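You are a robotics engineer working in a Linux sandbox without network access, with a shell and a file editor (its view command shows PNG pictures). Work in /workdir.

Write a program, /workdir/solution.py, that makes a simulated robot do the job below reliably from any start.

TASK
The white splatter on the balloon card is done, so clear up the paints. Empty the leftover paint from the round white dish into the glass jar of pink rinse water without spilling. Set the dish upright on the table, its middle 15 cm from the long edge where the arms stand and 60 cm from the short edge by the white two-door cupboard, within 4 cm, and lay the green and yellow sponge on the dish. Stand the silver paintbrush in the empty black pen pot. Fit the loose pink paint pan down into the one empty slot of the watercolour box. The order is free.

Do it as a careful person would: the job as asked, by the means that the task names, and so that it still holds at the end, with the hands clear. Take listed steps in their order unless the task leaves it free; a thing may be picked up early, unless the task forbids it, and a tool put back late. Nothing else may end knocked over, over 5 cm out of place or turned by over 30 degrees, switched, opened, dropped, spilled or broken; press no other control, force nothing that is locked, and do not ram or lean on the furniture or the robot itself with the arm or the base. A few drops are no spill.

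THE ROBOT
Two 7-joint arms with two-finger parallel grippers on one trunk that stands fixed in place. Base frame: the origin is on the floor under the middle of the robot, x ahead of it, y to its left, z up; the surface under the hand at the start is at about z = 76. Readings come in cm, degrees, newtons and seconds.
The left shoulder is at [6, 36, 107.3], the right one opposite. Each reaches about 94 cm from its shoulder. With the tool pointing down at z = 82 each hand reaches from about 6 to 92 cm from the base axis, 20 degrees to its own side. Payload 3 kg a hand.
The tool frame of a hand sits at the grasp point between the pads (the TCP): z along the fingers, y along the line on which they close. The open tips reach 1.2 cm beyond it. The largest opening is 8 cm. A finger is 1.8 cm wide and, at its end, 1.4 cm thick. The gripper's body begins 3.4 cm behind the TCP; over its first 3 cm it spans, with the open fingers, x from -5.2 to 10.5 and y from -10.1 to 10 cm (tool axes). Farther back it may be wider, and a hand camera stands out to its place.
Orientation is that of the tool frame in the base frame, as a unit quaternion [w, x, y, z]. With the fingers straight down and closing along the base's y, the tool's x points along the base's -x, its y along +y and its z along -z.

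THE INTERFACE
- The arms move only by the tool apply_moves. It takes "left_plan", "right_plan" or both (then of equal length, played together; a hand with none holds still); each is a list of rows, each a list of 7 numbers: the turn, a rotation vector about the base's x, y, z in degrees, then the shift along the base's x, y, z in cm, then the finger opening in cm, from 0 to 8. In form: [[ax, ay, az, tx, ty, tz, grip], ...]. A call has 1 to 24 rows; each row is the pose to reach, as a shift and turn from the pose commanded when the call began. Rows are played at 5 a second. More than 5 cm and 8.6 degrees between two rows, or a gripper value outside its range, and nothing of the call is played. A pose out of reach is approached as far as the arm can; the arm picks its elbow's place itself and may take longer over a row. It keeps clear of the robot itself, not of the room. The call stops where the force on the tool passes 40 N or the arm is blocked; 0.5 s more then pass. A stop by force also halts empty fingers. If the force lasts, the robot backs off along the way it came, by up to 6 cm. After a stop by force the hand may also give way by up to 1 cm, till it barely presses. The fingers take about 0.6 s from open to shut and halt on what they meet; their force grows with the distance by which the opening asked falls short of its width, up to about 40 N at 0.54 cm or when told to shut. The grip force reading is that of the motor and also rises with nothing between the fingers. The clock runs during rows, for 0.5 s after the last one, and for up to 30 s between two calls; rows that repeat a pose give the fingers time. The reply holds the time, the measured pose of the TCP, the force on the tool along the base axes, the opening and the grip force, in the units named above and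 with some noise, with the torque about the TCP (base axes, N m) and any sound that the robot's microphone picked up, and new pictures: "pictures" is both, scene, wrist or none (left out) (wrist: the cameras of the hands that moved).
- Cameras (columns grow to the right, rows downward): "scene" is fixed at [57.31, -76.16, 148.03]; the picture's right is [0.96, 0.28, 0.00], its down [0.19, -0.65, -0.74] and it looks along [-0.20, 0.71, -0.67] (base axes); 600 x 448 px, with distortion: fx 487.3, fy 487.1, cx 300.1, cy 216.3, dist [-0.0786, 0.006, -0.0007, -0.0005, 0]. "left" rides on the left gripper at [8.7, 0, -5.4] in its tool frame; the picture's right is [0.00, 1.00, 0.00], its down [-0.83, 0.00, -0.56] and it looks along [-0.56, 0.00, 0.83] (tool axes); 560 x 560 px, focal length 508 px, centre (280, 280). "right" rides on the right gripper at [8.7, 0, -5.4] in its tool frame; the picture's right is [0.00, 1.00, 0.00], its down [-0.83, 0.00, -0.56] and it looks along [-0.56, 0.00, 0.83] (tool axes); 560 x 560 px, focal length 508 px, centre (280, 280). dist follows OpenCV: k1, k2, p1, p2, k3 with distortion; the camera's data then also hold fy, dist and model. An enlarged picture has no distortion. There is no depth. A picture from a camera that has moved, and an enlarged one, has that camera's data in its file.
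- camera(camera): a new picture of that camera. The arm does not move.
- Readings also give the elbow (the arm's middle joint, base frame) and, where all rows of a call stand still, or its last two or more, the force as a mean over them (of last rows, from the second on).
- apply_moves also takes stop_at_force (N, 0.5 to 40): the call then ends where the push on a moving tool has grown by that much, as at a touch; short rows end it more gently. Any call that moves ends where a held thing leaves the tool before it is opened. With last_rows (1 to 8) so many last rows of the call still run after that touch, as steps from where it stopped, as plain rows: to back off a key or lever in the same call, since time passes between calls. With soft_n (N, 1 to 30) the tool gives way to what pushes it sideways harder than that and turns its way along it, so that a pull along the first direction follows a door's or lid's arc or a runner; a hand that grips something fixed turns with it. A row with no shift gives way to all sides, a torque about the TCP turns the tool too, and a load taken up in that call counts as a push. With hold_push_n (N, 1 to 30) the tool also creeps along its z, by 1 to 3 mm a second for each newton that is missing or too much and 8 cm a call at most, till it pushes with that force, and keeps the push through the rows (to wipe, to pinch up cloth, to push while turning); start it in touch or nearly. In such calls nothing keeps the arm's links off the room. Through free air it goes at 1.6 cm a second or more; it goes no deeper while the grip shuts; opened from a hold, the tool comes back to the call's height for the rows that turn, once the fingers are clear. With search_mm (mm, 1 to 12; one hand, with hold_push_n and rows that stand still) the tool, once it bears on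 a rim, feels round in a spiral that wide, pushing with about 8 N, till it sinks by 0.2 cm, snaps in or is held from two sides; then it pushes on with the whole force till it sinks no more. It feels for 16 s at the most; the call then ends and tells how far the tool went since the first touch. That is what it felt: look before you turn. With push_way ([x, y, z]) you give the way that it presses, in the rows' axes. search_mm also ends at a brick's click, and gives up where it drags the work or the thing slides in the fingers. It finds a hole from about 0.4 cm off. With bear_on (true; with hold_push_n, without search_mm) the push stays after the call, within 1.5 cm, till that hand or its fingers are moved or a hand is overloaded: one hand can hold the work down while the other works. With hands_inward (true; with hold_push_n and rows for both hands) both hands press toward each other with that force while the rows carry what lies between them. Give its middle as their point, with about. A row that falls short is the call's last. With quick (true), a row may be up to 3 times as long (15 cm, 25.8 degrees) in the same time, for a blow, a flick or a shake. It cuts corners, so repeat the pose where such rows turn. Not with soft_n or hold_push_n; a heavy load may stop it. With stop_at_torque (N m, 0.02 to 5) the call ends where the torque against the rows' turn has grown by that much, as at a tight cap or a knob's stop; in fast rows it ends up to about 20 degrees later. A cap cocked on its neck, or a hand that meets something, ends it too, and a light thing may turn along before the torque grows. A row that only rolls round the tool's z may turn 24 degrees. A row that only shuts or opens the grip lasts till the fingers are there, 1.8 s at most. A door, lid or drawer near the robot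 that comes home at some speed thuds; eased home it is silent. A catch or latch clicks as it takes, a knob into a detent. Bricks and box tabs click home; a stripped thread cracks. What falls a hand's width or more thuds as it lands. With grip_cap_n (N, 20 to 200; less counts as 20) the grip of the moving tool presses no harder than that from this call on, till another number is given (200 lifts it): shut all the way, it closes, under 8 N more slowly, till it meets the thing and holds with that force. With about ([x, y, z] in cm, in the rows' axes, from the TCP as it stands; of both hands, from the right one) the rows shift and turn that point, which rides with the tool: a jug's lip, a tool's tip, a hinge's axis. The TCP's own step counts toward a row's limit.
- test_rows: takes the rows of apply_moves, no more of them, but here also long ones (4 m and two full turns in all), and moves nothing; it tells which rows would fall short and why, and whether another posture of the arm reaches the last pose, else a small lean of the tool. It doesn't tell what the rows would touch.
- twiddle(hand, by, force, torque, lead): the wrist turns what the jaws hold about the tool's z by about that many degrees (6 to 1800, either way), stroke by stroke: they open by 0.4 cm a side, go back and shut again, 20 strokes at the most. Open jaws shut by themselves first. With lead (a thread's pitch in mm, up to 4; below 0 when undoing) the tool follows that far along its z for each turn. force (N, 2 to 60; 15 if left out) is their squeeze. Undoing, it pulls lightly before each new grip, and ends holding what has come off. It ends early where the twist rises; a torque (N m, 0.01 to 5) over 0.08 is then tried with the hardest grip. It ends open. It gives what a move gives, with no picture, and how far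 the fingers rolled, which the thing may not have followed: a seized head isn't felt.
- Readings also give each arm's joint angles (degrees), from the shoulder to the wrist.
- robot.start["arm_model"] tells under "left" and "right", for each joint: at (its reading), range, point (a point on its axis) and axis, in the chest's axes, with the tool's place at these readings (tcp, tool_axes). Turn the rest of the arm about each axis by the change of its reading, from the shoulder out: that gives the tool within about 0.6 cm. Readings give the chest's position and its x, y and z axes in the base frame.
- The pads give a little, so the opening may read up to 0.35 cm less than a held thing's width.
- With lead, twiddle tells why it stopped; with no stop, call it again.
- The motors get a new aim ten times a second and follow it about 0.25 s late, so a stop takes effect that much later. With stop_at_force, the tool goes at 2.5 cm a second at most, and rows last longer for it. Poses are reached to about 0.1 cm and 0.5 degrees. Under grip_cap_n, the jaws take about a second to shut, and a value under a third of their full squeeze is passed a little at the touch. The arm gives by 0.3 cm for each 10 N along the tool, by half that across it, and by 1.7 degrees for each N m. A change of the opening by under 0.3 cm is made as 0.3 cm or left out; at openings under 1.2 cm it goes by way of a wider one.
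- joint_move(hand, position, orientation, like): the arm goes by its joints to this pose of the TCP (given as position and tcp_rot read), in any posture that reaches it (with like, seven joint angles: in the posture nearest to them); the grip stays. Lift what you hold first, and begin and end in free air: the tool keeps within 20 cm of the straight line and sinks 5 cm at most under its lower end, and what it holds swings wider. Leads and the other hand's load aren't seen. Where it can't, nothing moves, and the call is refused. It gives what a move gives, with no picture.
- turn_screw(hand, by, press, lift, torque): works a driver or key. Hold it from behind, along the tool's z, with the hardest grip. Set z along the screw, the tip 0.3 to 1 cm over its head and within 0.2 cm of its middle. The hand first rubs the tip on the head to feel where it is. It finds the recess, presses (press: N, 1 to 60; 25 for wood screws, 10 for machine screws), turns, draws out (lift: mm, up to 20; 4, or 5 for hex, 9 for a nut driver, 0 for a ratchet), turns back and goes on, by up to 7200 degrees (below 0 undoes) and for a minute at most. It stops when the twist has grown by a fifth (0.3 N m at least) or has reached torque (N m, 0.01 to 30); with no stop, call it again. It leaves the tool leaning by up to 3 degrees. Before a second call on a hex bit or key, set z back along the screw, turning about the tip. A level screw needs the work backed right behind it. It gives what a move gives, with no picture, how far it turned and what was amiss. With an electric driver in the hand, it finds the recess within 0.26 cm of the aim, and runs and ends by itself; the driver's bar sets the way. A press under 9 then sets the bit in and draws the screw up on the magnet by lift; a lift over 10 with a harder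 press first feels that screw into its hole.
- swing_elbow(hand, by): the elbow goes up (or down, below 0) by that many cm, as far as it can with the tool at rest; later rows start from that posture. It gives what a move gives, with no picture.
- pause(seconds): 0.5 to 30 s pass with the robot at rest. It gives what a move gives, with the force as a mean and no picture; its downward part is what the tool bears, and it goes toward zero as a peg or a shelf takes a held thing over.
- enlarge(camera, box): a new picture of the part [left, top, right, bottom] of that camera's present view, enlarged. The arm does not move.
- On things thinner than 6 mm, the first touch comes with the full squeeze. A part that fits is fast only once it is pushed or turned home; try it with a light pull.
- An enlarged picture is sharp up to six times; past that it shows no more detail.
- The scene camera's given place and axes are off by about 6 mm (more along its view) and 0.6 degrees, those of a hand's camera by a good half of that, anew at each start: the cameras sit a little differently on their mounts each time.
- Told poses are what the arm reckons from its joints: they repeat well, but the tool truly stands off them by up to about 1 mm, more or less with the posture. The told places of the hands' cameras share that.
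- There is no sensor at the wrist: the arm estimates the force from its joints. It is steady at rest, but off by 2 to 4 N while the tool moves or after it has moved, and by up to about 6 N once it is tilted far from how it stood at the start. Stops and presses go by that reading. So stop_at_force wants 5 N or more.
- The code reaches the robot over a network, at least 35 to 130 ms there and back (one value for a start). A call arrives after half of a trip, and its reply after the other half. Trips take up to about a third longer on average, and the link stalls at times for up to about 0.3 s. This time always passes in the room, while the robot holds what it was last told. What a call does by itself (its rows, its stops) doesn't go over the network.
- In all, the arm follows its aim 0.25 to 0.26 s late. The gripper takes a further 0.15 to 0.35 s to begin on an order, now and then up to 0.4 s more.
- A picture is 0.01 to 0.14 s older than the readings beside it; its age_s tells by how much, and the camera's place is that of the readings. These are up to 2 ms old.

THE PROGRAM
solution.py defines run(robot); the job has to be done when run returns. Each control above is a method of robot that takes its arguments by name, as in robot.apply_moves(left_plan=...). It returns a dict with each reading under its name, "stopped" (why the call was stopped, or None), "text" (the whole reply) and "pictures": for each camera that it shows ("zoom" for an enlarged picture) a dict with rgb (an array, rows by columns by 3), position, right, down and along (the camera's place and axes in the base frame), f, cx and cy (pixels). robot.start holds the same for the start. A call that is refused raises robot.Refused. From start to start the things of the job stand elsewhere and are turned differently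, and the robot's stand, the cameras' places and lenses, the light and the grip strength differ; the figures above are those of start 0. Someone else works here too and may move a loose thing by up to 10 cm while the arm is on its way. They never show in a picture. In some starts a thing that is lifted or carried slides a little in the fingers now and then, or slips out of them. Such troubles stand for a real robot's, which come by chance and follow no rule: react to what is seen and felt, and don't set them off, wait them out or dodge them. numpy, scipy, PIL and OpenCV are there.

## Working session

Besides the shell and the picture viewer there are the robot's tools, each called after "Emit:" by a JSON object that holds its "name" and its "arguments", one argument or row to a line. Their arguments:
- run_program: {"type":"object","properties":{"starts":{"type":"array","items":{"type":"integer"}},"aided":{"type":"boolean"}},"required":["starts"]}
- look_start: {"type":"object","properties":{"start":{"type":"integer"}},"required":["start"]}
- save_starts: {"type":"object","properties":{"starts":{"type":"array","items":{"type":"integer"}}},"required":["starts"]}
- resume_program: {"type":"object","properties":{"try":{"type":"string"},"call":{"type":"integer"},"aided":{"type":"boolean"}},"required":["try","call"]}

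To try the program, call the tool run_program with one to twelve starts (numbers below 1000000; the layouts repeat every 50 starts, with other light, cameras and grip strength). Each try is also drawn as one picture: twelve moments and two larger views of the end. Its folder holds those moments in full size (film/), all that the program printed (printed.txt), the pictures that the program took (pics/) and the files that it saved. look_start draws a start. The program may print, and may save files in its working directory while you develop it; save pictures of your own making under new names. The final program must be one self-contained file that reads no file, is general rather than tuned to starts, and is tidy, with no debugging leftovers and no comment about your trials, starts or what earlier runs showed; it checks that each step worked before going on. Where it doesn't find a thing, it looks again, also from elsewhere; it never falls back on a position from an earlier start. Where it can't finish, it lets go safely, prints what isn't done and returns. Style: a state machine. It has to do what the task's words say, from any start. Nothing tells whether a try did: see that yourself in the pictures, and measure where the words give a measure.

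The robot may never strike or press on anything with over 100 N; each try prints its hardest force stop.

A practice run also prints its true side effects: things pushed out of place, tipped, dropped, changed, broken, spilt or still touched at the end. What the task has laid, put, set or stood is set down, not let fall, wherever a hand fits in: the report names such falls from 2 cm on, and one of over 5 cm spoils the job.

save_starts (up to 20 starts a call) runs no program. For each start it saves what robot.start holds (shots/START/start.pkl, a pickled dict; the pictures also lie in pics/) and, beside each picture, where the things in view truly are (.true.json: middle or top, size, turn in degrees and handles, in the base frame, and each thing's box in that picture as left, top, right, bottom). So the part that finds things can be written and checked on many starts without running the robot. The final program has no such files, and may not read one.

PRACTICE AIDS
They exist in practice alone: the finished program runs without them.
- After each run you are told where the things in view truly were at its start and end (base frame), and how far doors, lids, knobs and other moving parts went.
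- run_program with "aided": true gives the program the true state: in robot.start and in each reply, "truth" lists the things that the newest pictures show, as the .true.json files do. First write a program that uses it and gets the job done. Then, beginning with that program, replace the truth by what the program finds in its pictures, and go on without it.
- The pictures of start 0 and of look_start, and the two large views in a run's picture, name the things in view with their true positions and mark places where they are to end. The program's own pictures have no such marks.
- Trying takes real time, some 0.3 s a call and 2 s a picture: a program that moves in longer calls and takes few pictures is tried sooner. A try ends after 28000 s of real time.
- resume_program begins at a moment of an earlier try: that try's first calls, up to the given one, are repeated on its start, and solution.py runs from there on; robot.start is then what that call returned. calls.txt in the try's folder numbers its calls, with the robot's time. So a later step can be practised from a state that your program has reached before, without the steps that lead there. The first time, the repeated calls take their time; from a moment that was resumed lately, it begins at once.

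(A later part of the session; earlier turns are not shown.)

```bash
cd /workdir; cat src/p1_head.py; cat src/p3_motion.py
```

```text
"""Clear up the paints: fit the pink pan, empty and set the dish, lay the sponge, stand the brush.

Lengths are in cm and angles in degrees unless noted; poses are 4x4 matrices in the base frame.
The file has four parts: shapes, vision, motion, and the state machine that does the job.
"""
from collections import Counter, namedtuple
from itertools import islice, product
from operator import attrgetter

import cv2
import numpy as np
from scipy.spatial.transform import Rotation

# ======================================================================== shapes

TABLE_Z = 76.0
DISH_GOAL = (15.0, -60.0)       # from the table's corner between the arms' edge and the cupboard's
DISH_RADIUS, DISH_HEIGHT, DISH_WALL_SLOPE = 4.25, 2.7, 26.0
JAR_RADIUS, JAR_NECK_RADIUS, JAR_HEIGHT = 4.3, 3.85, 10.0
POT_RADIUS, POT_HEIGHT, POT_FLOOR = 4.0, 9.8, 0.4
SPONGE_SIZE = (9.5, 6.5, 3.2)
PAN_SIZE = (3.3, 5.5, 1.1)
BRUSH_LENGTH, BRUSH_BALANCE = 21.7, 11.0
BOX_HEIGHT = 1.95
PAN_PITCH = (4.22, 5.51)
BOX_MIDDLE, BOX_HALF = (-6.7, 11.0), (8.6, 14.0)    # in the frame of the empty slot
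SYMMETRY = {"pan": 180.0, "sponge": 180.0, "dish": 1e-6, "jar": 1e-6, "pot": 1e-6}    # periods of the yaw

# Furniture and supplies that the arms keep clear of, from the same corner of the table:
# (x from, x to, y from, y to, z from, z to), with z from the table top.
KEEP_OUT = (
    (56, 90, -75, -53, 47, 58),     # head of the tall lamp
    (66, 90, -55, -14, 23, 37),     # panel lamp
    (58, 66, -39, -31, 0, 9),       # jar of clean water
    (51, 90, -21, 0, 0, 22),        # brush pot and bottles
    (74, 90, -109, -73, 0, 17),     # chest of drawers
    (57, 65, -110, -79, 0, 2),      # ink pads
    (30, 48, -31, -2, 0, 1.5),      # lid of the watercolour box
    (34, 72, -170, -116, 0, 9),     # stamps and heat tool
    (30, 90, 2, 60, 0, 28),         # cupboard
    (84, 99, -170, 60, 0, 99),      # wall
)
# Until that corner has been seen, the arms stay near the robot and high; these x and y are in the base frame.
UNEXPLORED = ((74, 200, -200, 200, 0, 99), (48, 200, -200, 200, 0, 28))

X, Y, Z = np.eye(3)
# An upright body: a rectangle of half sides `half` round `pose`, grown by `radius`.
Prism = namedtuple("Prism", "pose half radius bottom top")


def shift(x=0.0, y=0.0, z=0.0):
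    pose = np.eye(4)
    pose[:3, 3] = x, y, z
    return pose


def turn(axis, degrees):
    pose = np.eye(4)
    pose[:3, :3] = cv2.Rodrigues(np.radians(degrees) * np.asarray(axis, float))[0]
    return pose


def frame(x, y, z, yaw=0.0):
    return shift(x, y, z) @ turn(Z, yaw)


def inverse(pose):
    return np.linalg.inv(pose)


def place_of(pose):
    return pose[:3, 3]


def yaw_of(pose):
    return np.degrees(np.arctan2(pose[1, 0], pose[0, 0]))


def tilt_of(pose):
    return np.degrees(np.arccos(np.clip(pose[2, 2], -1, 1)))


def is_leaning(pose):
    return tilt_of(pose) > 12


def wrap(degrees, period=360.0):
    return (degrees + period / 2) % period - period / 2


def carry(pose, points):
    return np.asarray(points, float) @ pose[:3, :3].T + pose[:3, 3]


def raised(pose, by):
    return shift(z=by) @ pose


def at_height(pose, z):
    return raised(pose, z - pose[2, 3])


def upright(pose, z=TABLE_Z):
    return frame(pose[0, 3], pose[1, 3], z, yaw_of(pose))


def difference(a, b):
    """Distance and angle between two poses."""
    cosine = (np.trace(a[:3, :3].T @ b[:3, :3]) - 1) / 2
    return np.linalg.norm(place_of(a) - place_of(b)), np.degrees(np.arccos(np.clip(cosine, -1, 1)))


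def apart(a, b):
    """Level distance between two poses."""
    return np.linalg.norm(a[:2, 3] - b[:2, 3])


def between(a, b, share):
    pose = np.eye(4)
    step = Rotation.from_matrix(b[:3, :3] @ a[:3, :3].T).as_rotvec()
    pose[:3, :3] = cv2.Rodrigues(step * share)[0] @ a[:3, :3]
    pose[:3, 3] = place_of(a) + share * (place_of(b) - place_of(a))
    return pose


def distance_to_prisms(points, prisms):
    nearest = np.full(points.shape[:-1], np.inf)
    for prism in prisms:
        local = np.abs((points[..., :2] - prism.pose[:2, 3]) @ prism.pose[:2, :2]) - prism.half
        level = np.hypot(np.maximum(local[..., 0], 0), np.maximum(local[..., 1], 0)) - prism.radius
        upright = np.maximum(points[..., 2] - prism.top, prism.bottom - points[..., 2])
        outside = np.hypot(np.maximum(level, 0), np.maximum(upright, 0))
        nearest = np.minimum(nearest, outside + np.minimum(np.maximum(level, upright), 0))
    return nearest


class Setback(Exception):
    """A step did not work out; the state machine lets go, looks again and retries."""


class Refusal(Setback):
    """The robot refused a call, and nothing moved."""

# ======================================================================== motion

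Route = namedtuple("Route", "cost poses note")
Plan = namedtuple("Plan", "cost arm joints route")

CAMERA_PITCH = 34.2
CAMERA = shift(8.7, 0, -5.4) @ turn(Y, -CAMERA_PITCH) @ turn(Z, 90)     # in the tool frame
# The hand and wrist as spheres (x, y, z, radius) in the tool frame.
HAND_SPHERES = np.array(
    [(x, y, -4.4, 1.0) for x in (-1, 1) for y in np.linspace(-9.3, 9.3, 7)]
    + [(0, y, -8, 2.4) for y in (-8, -4, 4, 8)]
    + [(-5.2, -1.4, -3.4, 0), (-5.2, 1.4, -3.4, 0), (-4.2, 0, -6.3, 1.4)]
    + [(9.2, 0, -5.4, 2.2), (6, 0, -7.3, 1.2), (0, -7, -12, 3.2), (0, 7, -12, 3.2)]
    + [(0, 0, -12.5, 4.8), (0, 0, -18, 5.2), (0, 0, -24, 5.2)])
# Joint angles of an idle arm: out to its side, with the hand's camera looking back over the table.
PARKED = {"left": (-100, 25, 2, 117, 36, 131, 22), "right": (-110, 26, 21, 123, 29, 133, 24)}


def leaning(lean, roll=0.0):
    """The tool pointing down, with its camera on the -x side; the fingers lean towards +x."""
    return turn(X, roll) @ turn(Y, 180 - lean)


def backed(pose, by):
    return pose @ shift(z=-by)


def swing(start, end, yaw_turn):
    """Three poses that lead from start to end while turning by yaw_turn about the vertical."""
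    unturned = turn(Z, -yaw_turn) @ end
    unturned[:3, 3] = place_of(end)
    poses = []
    for share in (1 / 3, 2 / 3, 1):
        pose = between(start, unturned, share)
        pose[:3, :3] = turn(Z, yaw_turn * share)[:3, :3] @ pose[:3, :3]
        poses.append(pose)
    return poses


def distance_to_link(points, start, end):
    along = (end - start)[:, None]
    offset = points - start[:, None]
    share = np.clip((offset * along).sum(-1) / (along * along).sum(-1), 0, 1)
    return np.linalg.norm(offset - share[..., None] * along, axis=-1)


def hand_clearance(tools, prisms, opening):
    """Least room that the hand leaves, for each of a stack of tool poses; the fingertips just have to fit."""
    def carried(points):
        return np.asarray(points) @ tools[:, :3, :3].transpose(0, 2, 1) + tools[:, None, :3, 3]

    middles = carried(HAND_SPHERES[:, :3])
    room = np.minimum(distance_to_prisms(middles, prisms), middles[..., 2] - TABLE_Z + 0.7) - HAND_SPHERES[:, 3]
    tips = carried([(x, side * (opening / 2 + 0.7), 0.5) for x in (-0.4, 0.4) for side in (-1, 1)])
    return np.where(distance_to_prisms(tips, prisms).min(1) > 0.8, room.min(1), -1)


class Kinematics:
    """One arm's joints (radians), worked on for many postures at once."""

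    def __init__(self, model, chest):
        self.zero = np.radians(model["at"])
        self.low, self.high = np.radians(model["range"]).T
        self.points = np.array(model["point"]) + chest
        self.axes = np.array(model["axis"]) / np.linalg.norm(model["axis"], axis=1)[:, None]
        self.cross = np.array([np.cross(np.eye(3), axis) for axis in self.axes])
        self.tool = shift(*(np.array(model["tcp"]) + chest))
        self.tool[:3, :3] = Rotation.from_matrix(np.array(model["tool_axes"]).T).as_matrix()

    def forward(self, joints):
        """Tool poses, and a point and the direction of each joint's axis."""
        rotation, offset = np.tile(np.eye(3), (len(joints), 1, 1)), np.zeros((len(joints), 3))
        points, axes = [], []
        for point, axis, cross, angle in zip(self.points, self.axes, self.cross, (joints - self.zero).T):
            points.append(rotation @ point + offset)
            axes.append(rotation @ axis)
            angle = angle[:, None, None]
            rotation = rotation @ (np.eye(3) + np.sin(angle) * cross + (1 - np.cos(angle)) * (cross @ cross))
            offset = points[-1] - rotation @ point
        moved = np.tile(np.eye(4), (len(joints), 1, 1))
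        moved[:, :3, :3], moved[:, :3, 3] = rotation, offset
        return moved @ self.tool, np.stack(points, 1), np.stack(axes, 1)

    def solve(self, joints, goals, rounds):
        """Least-motion steps towards the goals; gives the postures and which of them got there."""
        lever = 30.0
        for _ in range(rounds):
            tools, points, axes = self.forward(joints)
            twist = Rotation.from_matrix(goals[:, :3, :3] @ tools[:, :3, :3].transpose(0, 2, 1)).as_rotvec()
            error = np.hstack([(goals[:, :3, 3] - tools[:, :3, 3]) / lever, twist])
            size = np.linalg.norm(error, axis=1)
            error *= np.minimum(1, 0.5 / (size + 1e-9))[:, None]
            rates = np.concatenate([np.cross(axes, tools[:, None, :3, 3] - points) / lever, axes], 2)
            weights = np.linalg.solve(rates.transpose(0, 2, 1) @ rates + 1e-3 * np.eye(6), error[..., None])
            joints = np.clip(joints + (rates @ weights)[..., 0], self.low + 0.04, self.high - 0.04)
        return joints, size * lever < 0.3

    def margin(self, joints):
        """Degrees to the nearest joint limit, or to an elbow that leaves only a centimetre of reach."""
        to_limit = np.degrees(np.minimum(joints - self.low, self.high - joints)).min(1)
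        return np.minimum(to_limit, np.degrees(joints[:, 3]) - 46)

    def links(self, joints):
        """The column, upper arm and forearm as (start, end, radius)."""
        points = self.forward(joints)[1]
        shoulder, elbow, wrist = points[:, 0], points[:, 3], points[:, 5]
        return [(shoulder - 30 * Z, shoulder, 7.5), (shoulder, elbow, 7.0), (elbow, wrist, 5.0)]

    def clearance(self, joints, prisms, opening, other_links):
        """Least room between this arm and the room, itself and the other arm."""
        tools, points, axes = self.forward(joints)
        elbow, wrist = points[:, 3], points[:, 5]
        forearm = np.stack([wrist + 8 * axes[:, 5]] + [wrist + k * (elbow - wrist) for k in (0, .25, .5, .75, 1)], 1)
        hand = HAND_SPHERES[:, :3] @ tools[:, :3, :3].transpose(0, 2, 1) + tools[:, None, :3, 3]
        column, upper_arm, own_forearm = self.links(joints)
        rooms = [hand_clearance(tools, prisms, opening),
                 np.minimum(distance_to_prisms(forearm, prisms), forearm[..., 2] - TABLE_Z).min(1) - 7]
        for start, end, radius in [column, upper_arm, *other_links]:
            rooms.append((distance_to_link(hand, start, end) - HAND_SPHERES[:, 3]).min(1) - radius)
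        for start, end, radius in [column, *other_links]:
            rooms.append(distance_to_link(forearm, start, end).min(1) - radius - 6.5)
        start, end, radius = own_forearm
        rooms.append((distance_to_link(hand[:, :-3], start, end) - HAND_SPHERES[:-3, 3]).min(1) - radius + 2)
        return np.min(rooms, 0)

    def seeds(self, goals, random):
        """Varied elbow-up postures that face the goals."""
        count = len(goals)
        reach = goals[:, :2, 3] - self.points[0, :2]
        heading = np.arctan2(reach[:, 1], reach[:, 0]) * self.axes[0, 2]
        sideways = random.uniform(-0.9, 0.9, count)
        return np.stack([heading + sideways, random.uniform(-0.4, 0.8, count), -sideways,
                         random.uniform(1.3, 2.6, count), random.normal(0, 1.0, count),
                         random.uniform(0.3, 1.8, count), random.uniform(-3.3, 1.7, count)], 1)


class Link:
    """The robot, with its latest readings."""

    def __init__(self, robot):
        self.robot, self.reply = robot, robot.start

    def call(self, control, **arguments):
        try:
            reply = getattr(self.robot, control)(**arguments)
        except self.robot.Refused as refusal:
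            raise Refusal(f"{control} was refused: {refusal}") from None
        if "left_position" in reply:
            self.reply = reply
        return reply


class Arm:
    def __init__(self, link, name):
        self.link, self.name = link, name
        self.kinematics = Kinematics(link.reply["arm_model"][name], np.array(link.reply["chest position"]))
        self.opening = 8.0
        self.dazzled = False        # its camera has given a picture that was much overexposed
        self.parked = np.radians(PARKED[name])

    def reading(self, what):
        return np.array(self.link.reply[f"{self.name}_{what}"], float)

    @property
    def pose(self):
        pose = shift(*self.reading("position"))
        pose[:3, :3] = Rotation.from_quat(np.roll(self.reading("tcp_rot"), -1)).as_matrix()
        return pose

    @property
    def joints(self):
        return np.radians(self.reading("joint angles"))

    @property
    def gap(self):
        return float(self.reading("finger_gap"))

    def rows(self, poses):
        here, rows, twist = self.pose, [], np.zeros(3)
        for pose in poses:
            short = Rotation.from_matrix(pose[:3, :3] @ here[:3, :3].T).as_rotvec(degrees=True)
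            long_way = short * (1 - 360 / max(np.linalg.norm(short), 1e-6))
            twist = short if np.linalg.norm(short - twist) <= np.linalg.norm(long_way - twist) else long_way
            rows.append([*twist.tolist(), *(place_of(pose) - place_of(here)).tolist(), self.opening])
        return rows

    def play(self, poses, **options):
        return self.link.call("apply_moves", **{f"{self.name}_plan": self.rows(poses)}, pictures="none", **options)

    def follow(self, poses, step=3.5, swivel=7.5, ease=False, **options):
        """Go through the poses in rows of at most step and swivel; gives why it was stopped, or None."""
        path = [self.pose, *poses]
        lengths = [max(far / step, angle / swivel, 1e-3) for far, angle in map(difference, path, path[1:])]
        marks = np.concatenate([[0], np.cumsum(lengths)])
        calls = int(np.ceil(marks[-1] / (15 if ease else 23)))
        count = int(np.ceil(marks[-1] / calls * (1.5 if ease else 1)))
        shares = np.arange(1, count + 1) / count
        if ease:
            shares = shares * shares * (3 - 2 * shares)
        for call in range(calls):
            stations = np.interp((call + shares) / calls * marks[-1], marks, np.arange(len(path)))
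            legs = np.minimum(stations.astype(int), len(poses) - 1)
            rows = [between(path[leg], path[leg + 1], station - leg) for leg, station in zip(legs, stations)]
            stopped = self.play(rows + rows[-1:], **options)["stopped"]
            if stopped:
                return stopped
            far, angle = difference(self.pose, rows[-1])
            if far > 1.0 or angle > 4:
                return "the pose is out of reach"
        return None

    def move(self, poses, **options):
        stopped = self.follow(poses, **options)
        if stopped:
            raise Setback(f"the {self.name} arm was stopped: {stopped}")

    def can_follow(self, poses):
        path = [between(a, b, share) for a, b in zip([self.pose, *poses], poses) for share in (0.5, 1)]
        reply = self.link.call("test_rows", **{f"{self.name}_plan": self.rows(path)})
        return not any("fall short" in key for key in reply)

    def set_fingers(self, opening, **options):
        self.opening = float(opening)
        for _ in range(2):
            if not self.play([self.pose] * 4, **options)["stopped"]:
                break

    def go_to_joints(self, goal):
        """Follow a straight line in joint space, in legs short enough to keep to it; False if refused."""
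        start = self.joints
        legs = int(np.abs((goal - start) * (1, 1, 1, 1, .7, .7, .4)).max() / np.radians(45)) + 1
        for joints in np.linspace(start, goal, legs + 1)[1:]:
            tool = self.kinematics.forward(joints[None])[0][0]
            orientation = np.roll(Rotation.from_matrix(tool[:3, :3]).as_quat(), 1)
            try:
                stopped = self.link.call("joint_move", hand=self.name, position=place_of(tool).tolist(),
                                         orientation=orientation.tolist(), like=np.degrees(joints).tolist())["stopped"]
            except Refusal:
                return False
            if stopped:
                raise Setback(f"the {self.name} arm was stopped: {stopped}")
        return True


class Planner:
    """Picks, among candidate tool routes, those that an arm can follow with the most room."""

    def __init__(self, arms):
        self.arms = arms
        self.random = np.random.default_rng(0)

    def other(self, arm):
        return next(other for other in self.arms if other is not arm)

    def other_links(self, arm, joints):
        kinematics = self.other(arm).kinematics
        tool = kinematics.forward(joints[None])[0]
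        hand = tool[:, :3, 3] - 7 * tool[:, :3, 2]
        links = [(start, end, radius + 3) for start, end, radius in kinematics.links(joints[None])]
        return links + [(hand, hand - 15 * tool[:, :3, 2], 11.0)]

    def choose(self, routes, prisms, opening, arm=None, from_here=False):
        """Plans, best first. With from_here the routes begin at the arm's present posture."""
        poses = np.array([route.poses for route in routes])
        room = hand_clearance(poses.reshape(-1, 4, 4), prisms, opening).reshape(len(poses), -1)
        room = room[:, int(from_here):].min(1)
        costs = np.array([route.cost for route in routes])
        order = np.argsort(costs + self.crowding(room) + self.random.uniform(0, 3, len(room)))
        order = order[room[order] > 0.3]
        plans = []
        for first in range(0, min(len(order), 1200), 200):
            batch = order[first:first + 200]
            for candidate in [arm] if arm else self.arms:
                tried = batch if from_here else np.repeat(batch, max(3, 300 // len(batch)))
                for index, joints, cost in zip(*self.rehearse(candidate, poses[tried], prisms, opening, from_here)):
                    plans.append(Plan(cost + costs[tried[index]], candidate, joints, routes[tried[index]]))
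            if plans and min(plan.cost for plan in plans) < 4 + first / 100:
                break
        best = {}
        for plan in sorted(plans, key=lambda plan: plan.cost):
            best.setdefault((plan.arm.name, id(plan.route)), plan)
        return list(best.values())

    @staticmethod
    def crowding(room):
        return 6 * np.maximum(0, 1 - room / 2.5) ** 2 + 1.5 * np.maximum(0, 1 - room / 6)

    def rehearse(self, arm, poses, prisms, opening, from_here):
        """Track each route as the arm would; gives the indices, first postures and costs of those that work."""
        kinematics = arm.kinematics
        other_links = self.other_links(arm, self.other(arm).parked)
        if from_here:
            first, alive = np.tile(arm.joints, (len(poses), 1)), np.arange(len(poses))
            room, margin = np.full(len(poses), np.inf), np.full(len(poses), np.inf)
        else:
            second = poses[:, min(1, poses.shape[1] - 1)]
            first = kinematics.solve(kinematics.seeds(second, self.random), second, 30)[0]
            first, reached = kinematics.solve(first, poses[:, 0], 7)
            room, margin = kinematics.clearance(first, prisms, opening, other_links), kinematics.margin(first)
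            alive = np.flatnonzero(reached & (margin > 4) & (room > 1))
        joints, motion = first.copy(), np.zeros(len(poses))
        least_margin = np.minimum(2.5, kinematics.margin(first) - 1.5)
        for leg in range(poses.shape[1] - 1):
            if not len(alive):
                break
            start, end = poses[:, leg], poses[:, leg + 1]
            twist = Rotation.from_matrix(end[:, :3, :3] @ start[:, :3, :3].transpose(0, 2, 1)).as_rotvec()
            way = end[:, :3, 3] - start[:, :3, 3]
            steps = int(max(np.linalg.norm(way[alive], axis=1).max() / 6,
                            np.linalg.norm(twist[alive], axis=1).max() / 0.25)) + 1
            for share in np.arange(1, steps + 1) / steps:
                goals = start[alive]
                goals[:, :3, :3] = Rotation.from_rotvec(twist[alive] * share).as_matrix() @ goals[:, :3, :3]
                goals[:, :3, 3] += way[alive] * share
                moved, reached = kinematics.solve(joints[alive], goals, 4)
                motion[alive] += np.abs(moved - joints[alive]).max(1)
                joints[alive] = moved
                margin[alive] = np.minimum(margin[alive], kinematics.margin(moved))
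                room[alive] = np.minimum(room[alive], kinematics.clearance(moved, prisms, opening, other_links))
                alive = alive[reached & (margin > least_margin)[alive] & (room[alive] > 0.3)]
                if not len(alive):
                    break
        costs = (self.crowding(room) + 5 * np.maximum(0, 1 - margin / 22) ** 2 + 0.15 * motion
                 + 0.25 * np.abs(first - arm.joints).max(1) + first[:, 2] ** 2 + 4 * arm.dazzled)
        return alive, first[alive], costs[alive]

    def ways(self, arm, goal, prisms):
        """Chains of postures that take an empty hand to the goal high over the table, short ones first."""
        kinematics, start = arm.kinematics, arm.joints
        other_links = self.other_links(arm, self.other(arm).joints)

        def room(postures):
            over_things = hand_clearance(raised(kinematics.forward(postures)[0], -11), [], 8.0)
            return np.minimum(kinematics.clearance(postures, prisms, 8.0, other_links), over_things)

        shares = np.linspace(0, 1, 14)[:, None]
        at_start, at_goal = np.minimum(room(np.array([start, goal])) - 0.5, 3.0)
        needed = np.interp(np.linspace(0, 1, 3 * len(shares)), (0, .15, .3, .7, .85, 1),
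                           (at_start, at_start, 2, 2, at_goal, at_goal))
        for spread in (0, 0.15, 0.25, 0.35, 0.5, 0.5, 0.7, 0.7):
            chains = np.tile(np.linspace(start, goal, 4), (40 if spread else 1, 1, 1))
            chains[:, 1:3] += spread * (self.random.normal(0, 0.8, (len(chains), 1, 7)) - (0, 0.6, 0, 0, 0, 0, 0)
                                        + self.random.normal(0, 0.5, (len(chains), 2, 7)))
            chains[:, 1:3] = np.clip(chains[:, 1:3], kinematics.low + 0.1, kinematics.high - 0.1)
            postures = chains[:, :3, None] + shares * np.diff(chains, axis=1)[:, :, None]
            free = (room(postures.reshape(-1, 7)).reshape(len(chains), -1) >= needed).all(1)
            lengths = np.linalg.norm(np.diff(chains, axis=1), axis=2).sum(1)
            for index in sorted(np.flatnonzero(free), key=lengths.__getitem__)[:2]:
                yield chains[index, 1:] if spread else [goal]

    def travel(self, arm, goal, prisms):
        """Bring an empty hand to a posture; tells whether it got there."""
        for retry in range(3):
            if np.abs(goal - arm.joints).max() < 0.02:
                return True
            way = next(islice(self.ways(arm, goal, prisms), retry, None), None)
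            if way is None:
                return False
            if all(arm.go_to_joints(posture) for posture in way):
                return True
        return False
```

```bash
cd /workdir; sed -n 338,478p src/p4_job.py; cat dev/build.sh; ls dev runs
```

```text
            self.planner.travel(arm, arm.parked, self.obstacles())
        return None

    # ---- what is where

    def obstacles(self, but=None):
        corner, zones = (self.places["corner"], KEEP_OUT) if "corner" in self.places else (shift(), UNEXPLORED)
        prisms = [Prism(shift(*corner[:2, 3]) @ shift((x0 + x1) / 2, (y0 + y1) / 2), ((x1 - x0) / 2, (y1 - y0) / 2), 0,
                        TABLE_Z + z0, TABLE_Z + z1) for x0, x1, y0, y1, z0, z1 in zones]
        filled = "brush" in self.done or "brush" not in self.places
        shapes = {"jar": (shift(), (0, 0), JAR_RADIUS, JAR_HEIGHT),
                  "pot": (shift(), (0, 0), *((10, 22) if filled else (POT_RADIUS, POT_HEIGHT))),
                  "dish": (shift(), (0, 0), DISH_RADIUS, DISH_HEIGHT),
                  "sponge": (shift(), np.divide(SPONGE_SIZE[:2], 2), 0, SPONGE_SIZE[2]),
                  "pan": (shift(), np.divide(PAN_SIZE[:2], 2), 0, PAN_SIZE[2]),
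                  "brush": (shift(BRUSH_LENGTH / 2), (BRUSH_LENGTH / 2, 0), 0.5, 2.75),
                  "box": (shift(*BOX_MIDDLE), BOX_HALF, 0, BOX_HEIGHT - 0.3)}
        for name, (middle, half, radius, height) in shapes.items():
            if name in self.places and name != but and name not in self.done & {"pan", "brush"}:
                place = self.places[name]
                level = TABLE_Z if name == "box" else place[2, 3]
                prisms.append(Prism(upright(place @ middle), half, radius, TABLE_Z, level + height))
        return prisms

    def room_at(self, points, but):
        """Level distance from the points to the nearest thing."""
        points = np.column_stack([np.asarray(points)[:, :2], np.full(len(points), TABLE_Z + 0.1)])
        return distance_to_prisms(points, self.obstacles(but)).min()

    def is_at_goal(self, name):
        return apart(self.places[name], self.places["corner"] @ shift(*DISH_GOAL)) < 3.2

    def confirm_dish(self):
        if not self.is_at_goal("dish"):
            self.done.discard("dish")
            raise Setback("the dish has been moved")

    def choose_goal(self):
        """Pick the spot nearest to the dish's place that has room for dish and sponge; False if none has."""
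        middle = self.places["corner"] @ shift(*DISH_GOAL)
        for off, room in ((0, 6.2), (1.2, 6.2), (2.2, 6.2), (2.2, 4.8)):
            spots = [middle @ turn(Z, angle) @ shift(off) for angle in range(0, 360, 45)]
            rooms = [self.room_at([place_of(spot)], "dish") for spot in spots]
            if max(rooms) > room:
                self.goal = spots[int(np.argmax(rooms))]
                return True
        return False

    def free_spots(self, name, near):
        """Poses on the open table for a thing, clear of the dish's place, the nearest first."""
        corner = self.places["corner"]
        middle = shift(BRUSH_LENGTH / 2) if name == "brush" else shift()
        lying = shift(z=0.25) @ turn(Y, -1.5) if name == "brush" else shift()
        spots = [corner @ frame(x, y, 0, yaw) @ inverse(middle) @ lying
                 for x in range(12, 41, 4) for y in range(-96, -39, 4) for yaw in range(0, 360, 45)]
        spots.sort(key=lambda spot: apart(spot @ middle, near) + self.planner.random.uniform(0, 6))
        goal = place_of(corner @ shift(*DISH_GOAL))
        for spot in spots:
            outline = carry(spot, np.outer(np.linspace(0, 2, 7), place_of(middle)))
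            roomy = self.room_at(outline, name) > (3.5 if name == "brush" else 8)
            if roomy and outline[:, 0].min() > corner[0, 3] + 6 and np.linalg.norm(outline - goal, axis=1).min() > 12:
                yield spot

    # ---- looking

    def overview(self, x, y, side=None, distance=50.0):
        """A picture of a point of the table from above, or None if no hand gets there."""
        routes = []
        for yaw, tilt in product(range(0, 360, 30), (0, 10, -10, 20, 30)):
            camera = frame(x, y, TABLE_Z, yaw) @ leaning(tilt - CAMERA_PITCH) @ CAMERA
            camera[:3, 3] = (x, y, TABLE_Z) - distance * camera[:3, 2]
            routes.append(Route(abs(tilt) / 6, [camera @ inverse(CAMERA)], None))
        if not self.begin(self.planner.choose(routes, self.obstacles(), 8.0, self.arms.get(side))):
            return None
        if self.arm.name not in self.eyes.mounts:
            self.arm.set_fingers(3.5)
            self.eyes.calibrate(self.arm)
        if self.arm.opening < 8:
            self.arm.set_fingers(8.0)
        return self.eyes.picture(self.arm)

    def sees(self, name, check, distance=46.0):
        """Whether a check holds over a thing: at the first look, to the other hand, or from a little farther."""
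        for change_hands, farther in ((False, 0), (True, 0), (False, 9)):
            self.need(name)
            side = self.planner.other(self.arm).name if change_hands else None
            picture = self.overview(*self.places[name][:2, 3], side, distance + farther)
            if picture is not None and check(picture):
                return True
        return False

    def forget(self, name):
        if name in self.places:
            self.lost[name] = self.places.pop(name)

    def need(self, *names):
        """Search the table until these things are found, beginning where they were lost."""
        for name in names:
            spots = [(side, *self.lost[name][:2, 3]) for side in (None, *self.arms) if name in self.lost]
            for side, x, y in spots + (CORNER_SEARCH if name == "corner" else SEARCH):
                if name not in self.places:
                    self.eyes.scan(filter(None, [self.overview(x, y, side)]), name)
            if name not in self.places:
                raise Setback(f"cannot find the {name}")

    def view(self):
        """A picture from the working hand, with what it holds covered."""
        picture = self.eyes.picture(self.arm)
        if self.held:
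            picture.cover(carry(self.held_pose(), BODIES[self.held]))
        return picture

    def look_at(self, name):
        """Update a thing's place from the working hand's camera; tells whether it was seen."""
        picture = self.view()
        if name != "box":
            return self.eyes.find(picture, name)
        return self.eyes.find_slot(picture) or self.eyes.find(picture, "box") and self.eyes.find_slot(picture)

    def watch(self):
        """Take a new picture with the idle hand; gives the one before."""
        before, self.watched = self.watched, self.eyes.picture(self.planner.other(self.arm))
        self.watched.cover(carry(self.held_pose(), BODIES[self.held]))
        self.watched.cover_fingers(self.arm)
        return before

    def stays(self, target):
        """Whether the target, hidden from the working hand, is still in place as the idle hand sees it."""
        if self.eyes.has_stayed(target, self.watch(), self.watched) or self.count("alarm", target) > 3:
            return True
        print(f"{self.chore}: the {target} may have been moved")
        return False

    # ---- routes

    def pan_routes(self, start, grip):
        by_its_ends = abs(grip[1, 1]) > 0.9 and grip[0, 2] > 0.2
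        ends = [(0, shift(z=0.7))] if by_its_ends else []
        return routes_onto("pan", start, grip, self.places["box"], ends, TABLE_Z + BOX_HEIGHT)

    def pour_routes(self, start, grip):
#!/bin/bash
# build.sh truth | dev | final
cd /workdir
j(){ for f in "$@"; do cat $f; echo; done; }
case $1 in
 truth) j src/p1_head.py src/p3_motion.py src/p4_job.py dev/truth_eyes.py dev/wrap.py > solution.py;;
 dev) j src/p1_head.py src/p2_vision.py src/p3_motion.py src/p4_job.py dev/log_eyes.py dev/wrap.py > solution.py;;
 final) (j src/p1_head.py src/p2_vision.py src/p3_motion.py; cat src/p4_job.py) > solution.py;;
esac
python3 -m py_compile solution.py && wc -l solution.py
dev:
base.py
build.sh
cornerfeat.py
cornerset.py
cornershow.py
cornertest.py
data.py
drops.py
e.py
e1.py
e2.py
e3.py
e4.py
e5.py
e6.py
e7.py
ed.py
held.pkl
heldset.py
heldtest.py
lg.py
log_eyes.py
m.py
mont.py
moved.py
offline.py
p2_old.py
p2_prev.py
p4_old.py
p4_prev.py
panerr.py
plan.py
r33.py
replay.py
res1.py
stats.py
stood.py
stress.py
t1.py
t2.py
t_press.py
tri.py
truth_eyes.py
v.py
veval.py
wrap.py
zstats.py

runs:
012_start0
013_start0
013_start1
013_start2
013_start4
014_start1
015_start10
015_start11
015_start3
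015_start5
015_start6
015_start7
015_start8
015_start9
016_start3
017_start9
018_start11
018_start3
018_start5
018_start9
019_start11
019_start3
019_start5
019_start9
020_start0
020_start1
020_start11
020_start2
020_start4
020_start6
020_start7
020_start8
021_start0
021_start10
021_start12
021_start13
021_start14
021_start15
021_start16
021_start17
021_start18
021_start19
022_start18
022_start20
022_start21
022_start22
022_start23
022_start24
022_start25
022_start26
022_start27
022_start28
022_start29
023_start27
023_start50
023_start51
023_start52
023_start53
023_start54
023_start55
023_start56
023_start57
023_start58
024_start59
024_start60
024_start61
024_start62
024_start63
024_start64
024_start65
024_start66
024_start67
024_start68
024_start69
025_start70
025_start71
025_start72
025_start73
025_start74
025_start75
025_start76
025_start78
026_start100
026_start101
026_start102
026_start103
026_start104
026_start105
026_start106
026_start107
027_start108
027_start109
027_start110
027_start111
027_start112
027_start113
027_start114
027_start115
027_start116
027_start117
028_start116
029_start102
029_start103
029_start104
029_start107
029_start150
029_start151
029_start152
029_start153
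030_start118
030_start119
030_start120
030_start121
030_start122
030_start123
030_start124
030_start125
030_start126
030_start127
030_start128
030_start129
031_start116
031_start120
031_start154
031_start155
031_start156
031_start157
031_start158
031_start159
031_start160
031_start161
031_start162
031_start27
032_start163
032_start164
032_start165
032_start166
032_start167
032_start168
032_start169
032_start170
032_start171
032_start172
032_start173
032_start27
033_start165
034_start120
034_start165
034_start174
034_start175
034_start176
034_start177
034_start178
034_start179
034_start200
034_start201
034_start202
034_start203
035_start30
035_start31
035_start32
035_start33
035_start34
035_start35
035_start36
035_start37
035_start38
035_start39
036_start33
037_start33
038_start33
039_start33
040_start33
041_start120
041_start180
041_start181
041_start182
041_start183
041_start184
041_start185
041_start186
041_start187
041_start188
041_start204
041_start33
042_start120
042_start184
042_start188
042_start204
042_start205
042_start206
043_start39
043_start89
044_start33
045_start139
045_start207
045_start208
045_start80
045_start81
045_start82
045_start83
045_start84
045_start85
045_start86
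045_start87
045_start88
```

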